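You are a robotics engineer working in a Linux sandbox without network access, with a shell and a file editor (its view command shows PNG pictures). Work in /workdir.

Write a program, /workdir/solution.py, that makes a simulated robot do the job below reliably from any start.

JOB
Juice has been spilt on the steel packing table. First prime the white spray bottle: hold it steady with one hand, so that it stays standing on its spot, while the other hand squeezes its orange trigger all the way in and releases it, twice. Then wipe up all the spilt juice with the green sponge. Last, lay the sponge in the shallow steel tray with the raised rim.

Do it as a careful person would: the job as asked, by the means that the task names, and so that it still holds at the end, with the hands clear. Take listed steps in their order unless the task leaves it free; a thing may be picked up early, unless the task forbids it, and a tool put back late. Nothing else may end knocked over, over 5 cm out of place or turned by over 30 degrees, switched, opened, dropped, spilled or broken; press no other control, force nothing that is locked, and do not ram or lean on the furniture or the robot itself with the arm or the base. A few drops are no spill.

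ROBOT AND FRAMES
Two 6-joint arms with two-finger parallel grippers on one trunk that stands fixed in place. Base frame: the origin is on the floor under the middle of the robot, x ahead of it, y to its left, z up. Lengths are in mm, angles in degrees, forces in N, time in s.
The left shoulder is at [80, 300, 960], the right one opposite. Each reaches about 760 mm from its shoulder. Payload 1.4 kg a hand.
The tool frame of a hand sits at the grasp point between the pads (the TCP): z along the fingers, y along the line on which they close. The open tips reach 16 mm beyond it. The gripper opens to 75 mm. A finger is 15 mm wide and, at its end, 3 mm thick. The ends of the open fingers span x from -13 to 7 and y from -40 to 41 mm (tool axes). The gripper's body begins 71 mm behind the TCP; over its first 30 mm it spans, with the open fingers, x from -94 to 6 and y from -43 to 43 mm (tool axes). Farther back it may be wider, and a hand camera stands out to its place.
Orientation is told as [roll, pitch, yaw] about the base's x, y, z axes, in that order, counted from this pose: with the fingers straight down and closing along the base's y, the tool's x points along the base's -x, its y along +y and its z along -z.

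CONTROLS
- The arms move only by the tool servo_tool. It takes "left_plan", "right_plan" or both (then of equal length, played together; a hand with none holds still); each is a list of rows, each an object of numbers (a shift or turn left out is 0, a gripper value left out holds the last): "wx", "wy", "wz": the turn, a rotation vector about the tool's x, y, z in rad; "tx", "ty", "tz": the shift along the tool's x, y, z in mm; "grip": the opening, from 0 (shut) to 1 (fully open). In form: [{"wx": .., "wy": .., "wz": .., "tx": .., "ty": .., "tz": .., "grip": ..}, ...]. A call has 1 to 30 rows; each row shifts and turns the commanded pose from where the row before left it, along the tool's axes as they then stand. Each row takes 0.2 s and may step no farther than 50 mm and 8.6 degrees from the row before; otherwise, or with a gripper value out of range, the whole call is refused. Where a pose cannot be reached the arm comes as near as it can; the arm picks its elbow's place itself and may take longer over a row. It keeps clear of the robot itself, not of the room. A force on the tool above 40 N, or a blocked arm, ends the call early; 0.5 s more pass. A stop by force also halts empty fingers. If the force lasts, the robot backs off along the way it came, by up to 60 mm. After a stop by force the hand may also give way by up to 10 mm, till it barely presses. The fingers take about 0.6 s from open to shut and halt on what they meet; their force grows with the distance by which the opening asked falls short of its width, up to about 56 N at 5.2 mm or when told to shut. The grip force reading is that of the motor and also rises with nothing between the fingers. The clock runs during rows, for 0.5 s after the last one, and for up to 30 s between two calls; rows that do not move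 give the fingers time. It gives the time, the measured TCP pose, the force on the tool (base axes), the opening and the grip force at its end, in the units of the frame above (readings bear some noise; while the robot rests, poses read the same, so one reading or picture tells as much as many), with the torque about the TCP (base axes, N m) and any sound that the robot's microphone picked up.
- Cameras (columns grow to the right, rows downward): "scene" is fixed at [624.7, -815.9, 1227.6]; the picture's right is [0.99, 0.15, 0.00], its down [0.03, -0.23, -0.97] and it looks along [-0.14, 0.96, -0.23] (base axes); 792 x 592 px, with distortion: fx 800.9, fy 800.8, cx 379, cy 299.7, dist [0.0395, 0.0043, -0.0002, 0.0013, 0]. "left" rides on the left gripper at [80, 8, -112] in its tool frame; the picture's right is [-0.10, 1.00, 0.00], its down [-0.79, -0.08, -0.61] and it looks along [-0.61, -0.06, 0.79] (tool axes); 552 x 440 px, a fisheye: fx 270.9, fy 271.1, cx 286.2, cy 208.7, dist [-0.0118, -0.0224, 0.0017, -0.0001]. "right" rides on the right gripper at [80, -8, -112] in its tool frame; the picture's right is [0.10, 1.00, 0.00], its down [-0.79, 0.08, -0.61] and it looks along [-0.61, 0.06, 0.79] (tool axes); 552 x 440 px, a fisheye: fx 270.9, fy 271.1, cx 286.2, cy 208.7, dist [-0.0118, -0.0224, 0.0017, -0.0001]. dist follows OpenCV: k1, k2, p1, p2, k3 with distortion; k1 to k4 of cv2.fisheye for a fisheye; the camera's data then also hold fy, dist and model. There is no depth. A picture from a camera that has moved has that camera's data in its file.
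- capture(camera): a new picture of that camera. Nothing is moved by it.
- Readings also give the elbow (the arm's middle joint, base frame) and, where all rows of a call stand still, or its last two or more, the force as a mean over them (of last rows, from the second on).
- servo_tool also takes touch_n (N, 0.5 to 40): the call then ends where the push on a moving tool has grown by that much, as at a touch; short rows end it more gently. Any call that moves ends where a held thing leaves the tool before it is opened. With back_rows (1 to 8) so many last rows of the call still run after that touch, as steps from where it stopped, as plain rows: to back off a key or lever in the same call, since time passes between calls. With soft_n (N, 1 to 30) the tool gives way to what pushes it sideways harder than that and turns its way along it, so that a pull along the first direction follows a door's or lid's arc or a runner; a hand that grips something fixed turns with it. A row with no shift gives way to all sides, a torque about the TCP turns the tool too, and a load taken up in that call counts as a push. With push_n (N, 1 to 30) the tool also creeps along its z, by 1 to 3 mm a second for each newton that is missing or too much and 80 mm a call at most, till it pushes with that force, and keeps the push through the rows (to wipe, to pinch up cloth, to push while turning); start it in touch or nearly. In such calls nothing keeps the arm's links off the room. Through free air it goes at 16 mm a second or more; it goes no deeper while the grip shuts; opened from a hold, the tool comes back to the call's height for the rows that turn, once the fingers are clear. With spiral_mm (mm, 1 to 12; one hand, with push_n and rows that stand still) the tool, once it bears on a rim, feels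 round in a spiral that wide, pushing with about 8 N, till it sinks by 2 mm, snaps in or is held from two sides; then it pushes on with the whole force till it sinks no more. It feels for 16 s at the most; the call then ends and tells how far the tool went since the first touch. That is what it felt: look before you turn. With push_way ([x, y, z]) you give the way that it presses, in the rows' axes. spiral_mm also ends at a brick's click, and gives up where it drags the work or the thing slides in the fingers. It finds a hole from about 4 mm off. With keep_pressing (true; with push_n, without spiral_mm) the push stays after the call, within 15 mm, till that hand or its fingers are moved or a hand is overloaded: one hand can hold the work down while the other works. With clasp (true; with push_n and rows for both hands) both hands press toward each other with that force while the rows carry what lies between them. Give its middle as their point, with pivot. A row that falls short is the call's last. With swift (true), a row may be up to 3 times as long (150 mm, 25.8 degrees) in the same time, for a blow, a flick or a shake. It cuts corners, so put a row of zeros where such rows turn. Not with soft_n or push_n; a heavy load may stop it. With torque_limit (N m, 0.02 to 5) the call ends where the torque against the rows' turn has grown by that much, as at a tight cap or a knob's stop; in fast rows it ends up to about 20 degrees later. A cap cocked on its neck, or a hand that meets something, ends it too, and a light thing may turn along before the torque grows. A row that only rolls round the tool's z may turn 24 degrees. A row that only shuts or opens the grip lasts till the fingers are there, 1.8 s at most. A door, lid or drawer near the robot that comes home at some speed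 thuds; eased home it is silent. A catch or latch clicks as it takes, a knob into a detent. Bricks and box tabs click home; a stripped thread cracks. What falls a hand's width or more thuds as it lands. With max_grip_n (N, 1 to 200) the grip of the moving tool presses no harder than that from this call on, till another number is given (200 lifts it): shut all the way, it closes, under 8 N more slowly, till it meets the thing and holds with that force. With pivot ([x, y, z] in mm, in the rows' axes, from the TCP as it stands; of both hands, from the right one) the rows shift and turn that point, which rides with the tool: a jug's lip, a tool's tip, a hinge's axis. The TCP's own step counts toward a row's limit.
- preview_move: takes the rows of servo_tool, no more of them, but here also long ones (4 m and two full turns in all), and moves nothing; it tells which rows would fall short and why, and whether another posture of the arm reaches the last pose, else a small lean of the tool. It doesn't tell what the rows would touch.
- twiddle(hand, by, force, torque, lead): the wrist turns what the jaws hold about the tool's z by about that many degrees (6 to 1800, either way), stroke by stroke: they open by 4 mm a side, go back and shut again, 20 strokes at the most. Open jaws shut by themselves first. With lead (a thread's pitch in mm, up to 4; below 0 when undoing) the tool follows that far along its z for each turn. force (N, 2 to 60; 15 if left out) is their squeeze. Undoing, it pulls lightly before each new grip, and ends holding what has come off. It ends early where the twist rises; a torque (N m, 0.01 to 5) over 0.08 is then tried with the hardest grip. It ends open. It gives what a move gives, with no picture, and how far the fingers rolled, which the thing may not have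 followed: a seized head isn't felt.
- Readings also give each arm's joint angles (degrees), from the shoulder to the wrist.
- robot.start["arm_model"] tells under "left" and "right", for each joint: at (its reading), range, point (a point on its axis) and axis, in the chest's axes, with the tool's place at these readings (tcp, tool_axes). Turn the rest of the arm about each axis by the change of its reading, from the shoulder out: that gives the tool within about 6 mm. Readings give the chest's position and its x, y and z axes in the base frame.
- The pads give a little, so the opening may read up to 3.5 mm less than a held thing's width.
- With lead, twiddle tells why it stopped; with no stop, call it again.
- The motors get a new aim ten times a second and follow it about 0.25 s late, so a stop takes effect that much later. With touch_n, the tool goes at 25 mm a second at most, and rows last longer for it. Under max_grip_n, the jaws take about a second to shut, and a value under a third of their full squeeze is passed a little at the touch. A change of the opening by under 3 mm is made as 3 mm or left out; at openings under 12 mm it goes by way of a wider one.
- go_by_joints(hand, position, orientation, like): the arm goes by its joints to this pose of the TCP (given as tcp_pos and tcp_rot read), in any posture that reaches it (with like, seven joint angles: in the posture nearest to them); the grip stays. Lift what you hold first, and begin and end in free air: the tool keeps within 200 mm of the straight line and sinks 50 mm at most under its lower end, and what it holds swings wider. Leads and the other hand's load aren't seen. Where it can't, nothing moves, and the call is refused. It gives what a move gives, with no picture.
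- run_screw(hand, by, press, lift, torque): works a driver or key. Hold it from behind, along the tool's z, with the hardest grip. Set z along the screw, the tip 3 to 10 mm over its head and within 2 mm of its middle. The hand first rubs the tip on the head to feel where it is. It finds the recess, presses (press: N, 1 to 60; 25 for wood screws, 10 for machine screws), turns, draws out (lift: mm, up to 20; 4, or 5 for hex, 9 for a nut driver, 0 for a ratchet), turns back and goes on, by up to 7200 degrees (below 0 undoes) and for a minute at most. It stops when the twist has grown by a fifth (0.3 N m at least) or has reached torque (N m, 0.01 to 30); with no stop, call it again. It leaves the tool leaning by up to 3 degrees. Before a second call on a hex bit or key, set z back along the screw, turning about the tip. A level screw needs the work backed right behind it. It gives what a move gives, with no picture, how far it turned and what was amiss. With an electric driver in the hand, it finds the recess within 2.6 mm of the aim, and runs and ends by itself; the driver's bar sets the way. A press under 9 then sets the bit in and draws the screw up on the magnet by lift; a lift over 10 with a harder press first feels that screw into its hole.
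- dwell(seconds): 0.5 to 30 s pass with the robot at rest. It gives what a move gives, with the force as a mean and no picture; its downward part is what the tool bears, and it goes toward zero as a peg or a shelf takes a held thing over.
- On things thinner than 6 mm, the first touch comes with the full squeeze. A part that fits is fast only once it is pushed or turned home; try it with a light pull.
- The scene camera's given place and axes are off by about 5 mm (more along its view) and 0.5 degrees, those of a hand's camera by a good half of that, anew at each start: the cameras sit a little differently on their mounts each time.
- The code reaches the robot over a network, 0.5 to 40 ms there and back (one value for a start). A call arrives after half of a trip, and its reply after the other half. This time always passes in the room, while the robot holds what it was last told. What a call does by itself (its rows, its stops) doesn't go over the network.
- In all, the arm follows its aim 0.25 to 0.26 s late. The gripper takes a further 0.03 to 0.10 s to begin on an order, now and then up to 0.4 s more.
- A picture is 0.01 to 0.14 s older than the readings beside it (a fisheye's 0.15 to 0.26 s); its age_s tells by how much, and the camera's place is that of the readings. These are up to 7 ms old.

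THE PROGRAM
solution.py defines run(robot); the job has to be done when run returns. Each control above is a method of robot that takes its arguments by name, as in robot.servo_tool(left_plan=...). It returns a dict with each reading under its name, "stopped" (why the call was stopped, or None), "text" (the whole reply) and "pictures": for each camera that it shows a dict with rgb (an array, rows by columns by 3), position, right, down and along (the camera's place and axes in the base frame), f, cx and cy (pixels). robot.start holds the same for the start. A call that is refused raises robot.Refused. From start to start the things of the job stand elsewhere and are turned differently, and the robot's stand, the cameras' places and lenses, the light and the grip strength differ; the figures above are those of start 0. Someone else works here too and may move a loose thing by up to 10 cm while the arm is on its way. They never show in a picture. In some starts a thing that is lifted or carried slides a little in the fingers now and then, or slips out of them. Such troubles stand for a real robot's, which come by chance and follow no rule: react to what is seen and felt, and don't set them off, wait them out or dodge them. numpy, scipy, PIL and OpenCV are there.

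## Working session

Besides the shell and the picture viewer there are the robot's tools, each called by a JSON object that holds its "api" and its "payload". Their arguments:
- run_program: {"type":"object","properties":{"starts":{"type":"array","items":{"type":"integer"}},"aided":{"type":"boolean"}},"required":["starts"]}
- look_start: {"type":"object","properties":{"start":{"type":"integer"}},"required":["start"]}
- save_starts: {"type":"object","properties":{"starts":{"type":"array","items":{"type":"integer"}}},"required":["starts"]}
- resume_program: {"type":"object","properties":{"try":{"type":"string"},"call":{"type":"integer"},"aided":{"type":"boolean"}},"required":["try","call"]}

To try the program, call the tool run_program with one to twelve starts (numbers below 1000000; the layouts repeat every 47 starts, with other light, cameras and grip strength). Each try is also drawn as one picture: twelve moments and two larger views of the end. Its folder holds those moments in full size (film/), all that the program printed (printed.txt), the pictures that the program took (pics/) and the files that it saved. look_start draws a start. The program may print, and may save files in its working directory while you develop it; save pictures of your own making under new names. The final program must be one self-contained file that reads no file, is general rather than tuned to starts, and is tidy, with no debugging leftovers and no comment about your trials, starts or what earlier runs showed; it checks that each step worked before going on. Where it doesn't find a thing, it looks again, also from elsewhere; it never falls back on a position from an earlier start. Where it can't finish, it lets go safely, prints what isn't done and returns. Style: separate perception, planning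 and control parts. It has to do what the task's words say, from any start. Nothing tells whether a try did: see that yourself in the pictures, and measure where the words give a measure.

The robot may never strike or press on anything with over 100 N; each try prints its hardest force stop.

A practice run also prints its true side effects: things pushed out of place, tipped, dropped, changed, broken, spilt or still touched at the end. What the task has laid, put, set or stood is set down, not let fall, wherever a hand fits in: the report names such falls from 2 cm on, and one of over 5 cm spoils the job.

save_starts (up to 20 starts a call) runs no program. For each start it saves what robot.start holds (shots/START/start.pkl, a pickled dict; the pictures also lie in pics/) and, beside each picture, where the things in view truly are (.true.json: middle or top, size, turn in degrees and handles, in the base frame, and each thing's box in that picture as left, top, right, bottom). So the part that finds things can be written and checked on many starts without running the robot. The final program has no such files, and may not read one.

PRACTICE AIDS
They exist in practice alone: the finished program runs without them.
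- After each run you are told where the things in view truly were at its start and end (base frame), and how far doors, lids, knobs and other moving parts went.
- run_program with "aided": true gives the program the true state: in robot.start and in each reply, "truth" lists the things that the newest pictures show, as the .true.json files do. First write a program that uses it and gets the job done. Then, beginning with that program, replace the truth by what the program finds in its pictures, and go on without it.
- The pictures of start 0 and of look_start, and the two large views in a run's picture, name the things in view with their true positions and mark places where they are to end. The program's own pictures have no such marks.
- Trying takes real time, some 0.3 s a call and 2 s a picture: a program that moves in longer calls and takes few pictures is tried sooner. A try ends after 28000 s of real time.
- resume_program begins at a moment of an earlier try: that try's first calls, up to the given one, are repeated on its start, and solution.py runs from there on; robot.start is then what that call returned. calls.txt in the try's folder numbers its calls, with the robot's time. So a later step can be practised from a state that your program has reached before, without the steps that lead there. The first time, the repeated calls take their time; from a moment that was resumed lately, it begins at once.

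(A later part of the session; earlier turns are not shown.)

View /tmp/v.png

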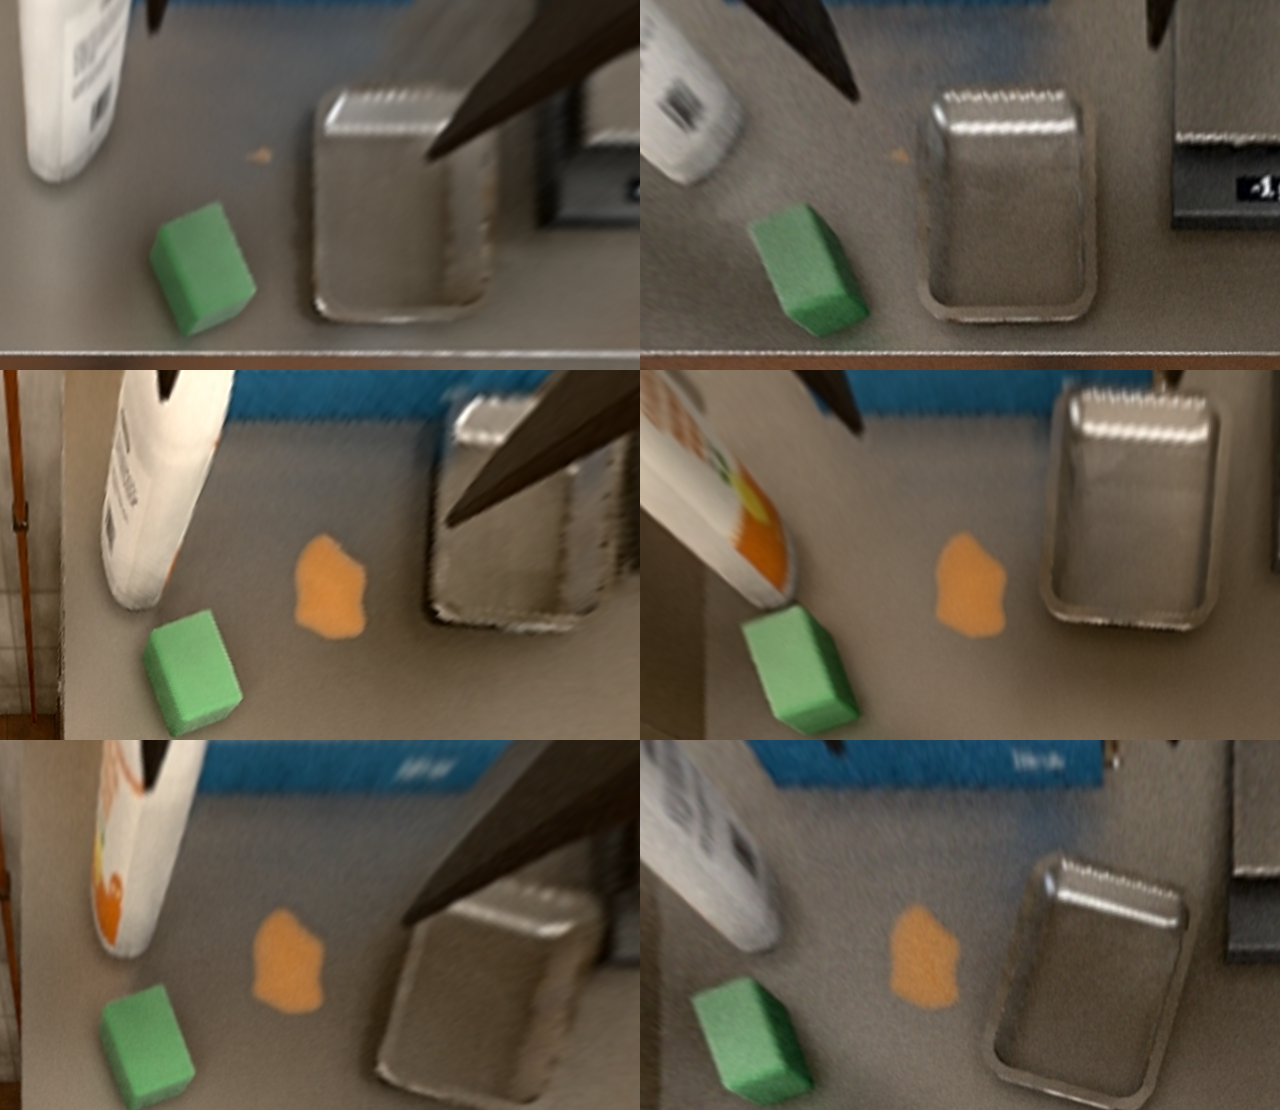

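```bash
cd /workdir && wc -l src/*.py && cat build.sh && cat src/a_geometry.py src/b_shapes.py
```

```text
  167 src/a_geometry.py
  165 src/b_shapes.py
  268 src/c_vision.py
  345 src/d_find.py
  406 src/e_plan.py
  107 src/f_control.py
  303 src/g_job.py
 1761 total
#!/bin/sh
cd /workdir && cat src/*.py dev/logger.py > solution.py && python3 -m py_compile solution.py && wc -l solution.py
import math
from collections import namedtuple
from contextlib import suppress
from functools import lru_cache, partial

import cv2
import numpy as np
from scipy import ndimage
from scipy.spatial import ConvexHull
from scipy.spatial.distance import cdist
from scipy.spatial.transform import Rotation

# =============================================================================
# GEOMETRY: poses and the arms' kinematics (mm; poses are 4 x 4 matrices)
# =============================================================================

UP = np.array([0.0, 0.0, 1.0])
HANDS = ("left", "right")
SIDE = {"left": 1.0, "right": -1.0}
OTHER = {"left": "right", "right": "left"}
FINGERS_DOWN = np.diag([-1.0, 1.0, -1.0])
FULL_OPENING, FINGER_TIP = 75.0, 16.0

TURRET_X, TURRET_Y, SHOULDER_Z, SHOULDER_OUT = 60.0, 300.0, 960.0, 20.0
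UPPER_ARM, FOREARM, WRIST_LINK = 264.0, math.hypot(245.0, 60.0), 74.0
FOREARM_CRANK = math.atan2(60.0, 245.0)
WRIST_IN_TOOL = np.array([-44.0, 0.0, -166.5])
JOINT_LOW = np.radians([-148.0, -88.0, 2.0, -88.0, 2.0, -118.0])
JOINT_HIGH = np.radians([173.0, 118.0, 175.0, 88.0, 178.0, 118.0])


def pose(rotation=np.eye(3), position=(0.0, 0.0, 0.0)):
    result = np.zeros(np.broadcast_shapes(np.shape(rotation)[:-2], np.shape(position)[:-1]) + (4, 4))
    result[..., :3, :3], result[..., :3, 3], result[..., 3, 3] = rotation, position, 1.0
    return result


def stacked(*values):
    return np.stack(np.broadcast_arrays(*values), -1).astype(float)


def lattice(*axes):
    return np.stack(np.meshgrid(*axes), -1).reshape(-1, len(axes)).astype(float)


def shift(x=0.0, y=0.0, z=0.0):
    return pose(position=stacked(x, y, z))


def inverse(frame):
    return pose(frame[:3, :3].T, -frame[:3, :3].T @ frame[:3, 3])


def apply(frame, points):
    """The points moved by a pose, or by each of several poses."""
    position = frame[:3, 3] if frame.ndim == 2 else frame[..., None, :3, 3]
    return np.asarray(points, float) @ np.swapaxes(frame[..., :3, :3], -1, -2) + position


def turn(vector):
    return Rotation.from_rotvec(vector).as_matrix()


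def turn_vector(rotation):
    return Rotation.from_matrix(rotation).as_rotvec()


def unit(vector):
    vector = np.asarray(vector, float)
    return vector / np.maximum(np.linalg.norm(vector, axis=-1, keepdims=True), 1e-9)


def wrap(degrees, period=360.0):
    return (degrees + period / 2) % period - period / 2


def upright(x, y, z, yaw):
    """The pose of a thing that stands at x, y, z with its x axis at the bearing yaw."""
    return pose(turn(stacked(0, 0, np.radians(yaw))), stacked(x, y, z))


def bearing(vector):
    return math.degrees(math.atan2(vector[1], vector[0]))


def aim(azimuth, dip, roll=0.0):
    """Tool axes with the fingers toward azimuth, dip degrees below level, the camera beneath."""
    return Rotation.from_euler("ZYZ", stacked(azimuth, 90 + dip, roll), degrees=True).as_matrix()


def gap(first, second):
    """How far two poses are apart, in mm and in degrees."""
    cosine = (np.trace(first[:3, :3].T @ second[:3, :3]) - 1) / 2
    return np.linalg.norm(first[:3, 3] - second[:3, 3]), math.degrees(math.acos(np.clip(cosine, -1, 1)))


def difference(first, second):
    """The shift and the turn (base axes, about its origin) that take the second pose to the first."""
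    return np.r_[first[:3, 3] - second[:3, 3], turn_vector(first[:3, :3] @ second[:3, :3].T)]


def nudged(frame, change):
    return pose(turn(change[3:]) @ frame[:3, :3], frame[:3, 3] + change[:3])


def between(first, second, share):
    return nudged(first, share * difference(second, first))


def slope(function, point):
    value = function(point)
    return np.column_stack([(function(point + step) - value) / 1e-5 for step in 1e-5 * np.eye(len(point))])


def forward(hand, joints):
    """Tool poses and the points shoulder, elbow, wrist bend and wrist motor for joints (..., 6)."""
    side = SIDE[hand]
    q = np.moveaxis(np.asarray(joints, float), -1, 0)[..., None]
    azimuth = -side * q[0]
    out = np.concatenate([np.cos(azimuth), np.sin(azimuth), 0 * azimuth], -1)
    across = np.concatenate([-np.sin(azimuth), np.cos(azimuth), 0 * azimuth], -1)

    def leaning(angle):
        return np.sin(angle) * out + np.cos(angle) * UP

    shoulder = np.array([TURRET_X, side * TURRET_Y, SHOULDER_Z]) + SHOULDER_OUT * out
    elbow = shoulder + UPPER_ARM * leaning(q[1])
    bend = elbow + FOREARM * leaning(q[1] + q[2] - FOREARM_CRANK)
    link, back = leaning(q[1] + q[2] + q[3]), leaning(q[1] + q[2] + q[3] - math.pi / 2)
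    wrist = bend + WRIST_LINK * link
    swing, roll = side * (q[4] - math.pi / 2), -side * q[5]
    z = np.cos(swing) * link + np.sin(swing) * across
    level_y = np.cos(swing) * across - np.sin(swing) * link
    x = -np.cos(roll) * back + np.sin(roll) * level_y
    y = np.cos(roll) * level_y + np.sin(roll) * back
    tool = np.zeros(wrist.shape[:-1] + (4, 4))
    tool[..., :3, :3] = np.stack([x, y, z], -1)
    tool[..., :3, 3] = wrist - tool[..., :3, :3] @ WRIST_IN_TOOL
    tool[..., 3, 3] = 1.0
    return tool, np.stack([shoulder, elbow, bend, wrist + 62.0 * back], -2)


def solve(hand, tool, offsets=0.0):
    """Elbow-up joints for tool poses (..., 4, 4), the reach to spare (mm) and the least distance
    to a joint's limit (degrees), if the joints stand offsets beyond their readings."""
    side = SIDE[hand]
    x, z = tool[..., :3, 0], tool[..., :3, 2]
    wrist = tool[..., :3, 3] + tool[..., :3, :3] @ WRIST_IN_TOOL - [TURRET_X, side * TURRET_Y, SHOULDER_Z]
    azimuth = np.arctan2(wrist[..., 1], wrist[..., 0])
    cos, sin = np.cos(azimuth), np.sin(azimuth)
    pitch = (np.arctan2(z[..., 0] * cos + z[..., 1] * sin, z[..., 2]) + 1.0) % (2 * math.pi) - 1.0
    swing = np.arcsin(np.clip(z[..., 1] * cos - z[..., 0] * sin, -1, 1))
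    x_out, x_across = x[..., 0] * cos + x[..., 1] * sin, x[..., 1] * cos - x[..., 0] * sin
    x_link = x_out * np.sin(pitch) + x[..., 2] * np.cos(pitch)
    roll = np.arctan2(x_across * np.cos(swing) - x_link * np.sin(swing),
                      x_out * np.cos(pitch) - x[..., 2] * np.sin(pitch))
    out = np.hypot(wrist[..., 0], wrist[..., 1]) - SHOULDER_OUT - WRIST_LINK * np.sin(pitch)
    high = wrist[..., 2] - WRIST_LINK * np.cos(pitch)
    span = np.hypot(out, high)
    fold = np.arccos(np.clip((span ** 2 - UPPER_ARM ** 2 - FOREARM ** 2) / (2 * UPPER_ARM * FOREARM), -1, 1))
    lift = np.arctan2(out, high) - np.arctan2(FOREARM * np.sin(fold), UPPER_ARM + FOREARM * np.cos(fold))
    elbow = fold + FOREARM_CRANK
    joints = np.stack([-side * azimuth, lift, elbow, pitch - lift - elbow,
                       math.pi / 2 + side * swing, -side * roll], -1)
    room = np.degrees(np.minimum(joints - offsets - JOINT_LOW, JOINT_HIGH - joints + offsets).min(-1))
    return joints, UPPER_ARM + FOREARM - span, room


# =============================================================================
# SHAPES: the things and the hand, each in its own frame
# =============================================================================

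TABLE_Z = 900.0
WORK_X, WORK_Y = (260.0, 960.0), (-520.0, 420.0)

# The bottle's x axis points along its nozzle. Rows: height, half width, half thickness.
BOTTLE_PROFILE = np.array([(0, 45, 21.5), (6, 53.7, 29.8), (92, 53.6, 29.6), (101, 52.3, 28.9), (110, 49.8, 27.4),
                           (120, 44.8, 24.8), (134, 37.4, 20.7), (158, 24.6, 20.7), (168, 19.4, 18.7),
                           (180, 13.8, 13.8)], float)
NECK_RADIUS, COLLAR_RADIUS = 13.8, 16.7
TRIGGER_PIVOT = np.array([35.0, 0.0, 248.0])
TRIGGER_TRAVEL, TRIGGER_STROKE = 20.0, 12.0
SPONGE_SIZE = np.array([89.0, 59.0, 32.0])
TRAY_SIZE, TRAY_FLOOR = np.array([212.0, 162.0, 22.0]), 4.0


class Part:
    """A convex piece of one colour."""

    def __init__(self, colour, corners):
        hull = ConvexHull(np.asarray(corners, float))
        self.colour = colour
        self.corners = hull.points[hull.vertices]
        self.faces = np.unique(hull.equations.round(5), axis=0)

    def moved(self, frame):
        return Part(self.colour, apply(frame, self.corners))

    def entry(self, origin, rays):
        """Where rays from origin enter the piece, in ray lengths; infinite if they miss it."""
        rate = rays @ self.faces[:, :3].T
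        length = -(self.faces[:, :3] @ origin + self.faces[:, 3]) / np.where(np.abs(rate) < 1e-9, 1e-9, rate)
        near = np.where(rate <= -1e-9, length, -np.inf).max(1)
        far = np.where(rate > -1e-9, length, np.inf).min(1)
        return np.where((near < far) & (far > 0), near, np.inf)


def oval(z, half_x, half_y, squareness=2.0, count=32):
    angle = np.linspace(0, 2 * math.pi, count, endpoint=False)
    cos, sin = np.cos(angle), np.sin(angle)
    radius = (np.abs(cos) ** squareness + np.abs(sin) ** squareness) ** (-1 / squareness)
    return np.column_stack([half_x * radius * cos, half_y * radius * sin, np.full(count, float(z))])


def bottle_section(z, count=32):
    half_x, half_y = (np.interp(z, BOTTLE_PROFILE[:, 0], BOTTLE_PROFILE[:, i]) for i in (1, 2))
    return oval(z, half_x, half_y, np.interp(z, (140, 172), (2.47, 2.0)), count)


def drum(colour, radius, low, high):
    return Part(colour, np.vstack([oval(z, radius, radius) for z in (low, high)]))


def slab(colour, side_view, half_width):
    return Part(colour, [(x, y, z) for x, z in side_view for y in (-half_width, half_width)])


def block(colour, low, high):
    return Part(colour, [(x, y, z) for x in (low[0], high[0]) for y in (low[1], high[1]) for z in (low[2], high[2])])


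def rounded(part, radius):
    """The part grown by radius, with its edges bevelled."""
    return Part(part.colour, (part.corners[:, None] + radius * np.vstack([np.eye(3), -np.eye(3)])).reshape(-1, 3))


BOTTLE_FIXED = [
    Part("white", np.vstack([bottle_section(z) for z in BOTTLE_PROFILE[:7, 0]])),
    Part("white", np.vstack([bottle_section(z) for z in BOTTLE_PROFILE[6:, 0]])),
    drum("white", NECK_RADIUS, 170, 207),
    rounded(slab("white", [(-19.3, 238.4), (43, 251.3), (40.6, 266.7), (-22.4, 262.8), (-27.7, 260.2)], 9.4), 3),
    rounded(slab("white", [(-19.3, 238.4), (-27.7, 260.2), (-37.5, 232.2), (-36.3, 228.2)], 9.4), 3),
    drum("orange", COLLAR_RADIUS, 207, 224.7),
    drum("orange", 10.9, 224.7, 236),
    rounded(block("orange", (44, -6.6, 251.8), (56.8, 6.6, 265)), 1.5),
]
TRIGGER = [rounded(slab("orange", [(34.1, 243.2), (39.5, 243), (46.2, 218.9), (40.4, 219.6)], 5.7), 1.5),
           rounded(slab("orange", [(46.2, 218.9), (40.4, 219.6), (42.6, 201), (39.8, 200.8)], 5.7), 1.5)]
BOTTLE = BOTTLE_FIXED + TRIGGER
WHITE_PARTS, ORANGE_PARTS = slice(0, 5), slice(5, None)

SPONGE = [rounded(block("green", (-41.4, -26.8, 4.5), (41.4, 26.8, 29.2)), 3)]

# Points on the surfaces of the things that are carried.
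SKIN = {"bottle": np.vstack([bottle_section(z, 12) for z in (5, 30, 60, 95, 120, 145, 165, 180, 195)]
                            + [oval(z, COLLAR_RADIUS, COLLAR_RADIUS, count=12) for z in (207, 224)]
                            + [lattice((-40, -20, 0, 20, 45), (-12, 12), (235, 268))]
                            + [lattice((46,), (-7, 7), (199, 210, 222)), lattice((-38,), (-12, 12), (225,))]),
        "sponge": lattice(np.linspace(-0.5, 0.5, 7), np.linspace(-0.5, 0.5, 5), (0, 1)) * SPONGE_SIZE}


def rim_line(half_x, half_y, radius, z):
    """Points on the four corners and four sides of a rounded rectangle (8, n, 3) and their outward directions."""
    centres = np.array([(1, 1, 0), (-1, 1, 0), (-1, -1, 0), (1, -1, 0)]) * (half_x - radius, half_y - radius, 0) + z * UP
    share = np.linspace(0, 1, 24)[:, None]
    cores, angles = [], []
    for index, (centre, following) in enumerate(zip(centres, np.roll(centres, -1, 0))):
        cores += [centre + 0 * share, centre + share * (following - centre)]
        angles += [(index + share) * math.pi / 2, (index + 1 + 0 * share) * math.pi / 2]
    outward = np.concatenate([np.cos(angles), np.sin(angles), 0 * np.array(angles)], -1)
    return np.array(cores) + radius * outward, outward


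TRAY = [block("light", side * np.array(corner), TRAY_SIZE * (side / 2, side / 2, 1))
        for corner in ((91, -81, 0), (-106, 66, 0)) for side in (-1, 1)]
TRAY_RIM, TRAY_RIM_OUTWARD = rim_line(TRAY_SIZE[0] / 2 - 5, TRAY_SIZE[1] / 2 - 5, 24.0, TRAY_SIZE[2])

# The bag sealer beside the bottle; its x axis runs from the hinge to the raised handle.
SEALER = [
    block("blue", (-221, -56, 0), (105, 12, 31)),
    block("blue", (-221, -56, 31), (-151, -9, 74.5)),
    block("blue", (-221, -12, 31), (-204, 12, 74.5)),
    slab("blue", [(-174, 31), (104, 143.5), (95, 162), (-181, 52)], 11.3),
    rounded(slab("dark", [(113, 179), (185, 209), (180, 220), (107, 188.5)], 4.6), 6),
]

SEALER_LINK = [slab("blue", [(95, 162), (104, 143.5), (122, 180), (108, 192)], 8)]

# The open fingers in the tool frame, from three cross sections each.
FINGER_SECTIONS = [[(5, 38, 17), (5, 40.3, 17), (-3.3, 37.7, 13.8)],
                   [(6.4, 37.7, -12), (6.4, 44, -12), (-18.6, 37.7, -0.8)],
                   [(8.5, 37.7, -54), (8.5, 58.8, -54), (-36.2, 37.7, -27.1)]]
OPEN_FINGERS = [Part("dark", np.array(first + second) * (1, side, 1))
                for side in (-1, 1) for first, second in zip(FINGER_SECTIONS, FINGER_SECTIONS[1:])]


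def finger_balls():
    """Balls (x, y, z, radius) that fill both shut fingers, in the tool frame."""
    balls = []
    for side in (-1, 1):
        for z, edge, fin in [(14, 5, -6), (6, 6, -13), (-5, 7, -21), (-18, 9, -30), (-32, 11, -41),
                             (-45, 12, -58), (-59, 13, -92)]:
            radius = max(2.5, 1.5 + 0.155 * (16 - z))
            count = max(2, math.ceil((edge - fin - 2 * radius) / max(1.5 * radius, 7)) + 1)
            balls += [(x, side * radius, z, radius) for x in np.linspace(edge - radius, fin + radius, count)]
    return balls


HAND_BALLS = np.array(finger_balls()
                      + [(x, y, -78, 12) for x in np.linspace(-84, -4, 5) for y in np.linspace(-33, 33, 4)]
                      + [(2, y, -62, 9) for y in np.linspace(-33, 33, 7)]
                      + [(-44, 0, z, 31) for z in (-105, -130, -155, -175)] + [(-82, 0, -98, 18)]
                      + [(x, 0, -122, 8) for x in (0, 20, 40, 60)] + [(88, 0, -121, 21)], float)
FINGERS = slice(0, len(finger_balls()))
BEHIND_FINGERS = slice(FINGERS.stop, None)


def hand_balls(tool, opening):
    """Centres (..., n, 3) and radii (n) of balls that fill fingers, palm and camera."""
    centres = apply(tool, HAND_BALLS[:, :3])
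    half = np.asarray(opening, float)[..., None, None] / 2 * np.sign(HAND_BALLS[FINGERS, 1:2])
    centres[..., FINGERS, :] += half * tool[..., None, :3, 1]
    return centres, HAND_BALLS[:, 3]


def arm_balls(hand, joints, opening):
    """The hand's balls, and those of the wrist and the forearm."""
    tool, points = forward(hand, joints)
    centres, radii = hand_balls(tool, opening)
    elbow, bend, motor = points[..., 1:2, :], points[..., 2:3, :], points[..., 3:4, :]
    forearm = bend + (elbow - bend) * np.linspace(0, 1, 6)[:, None]
    return np.concatenate([centres, motor, forearm], -2), np.r_[radii, 42, 40, 36, 36, 36, 36, 45]
```

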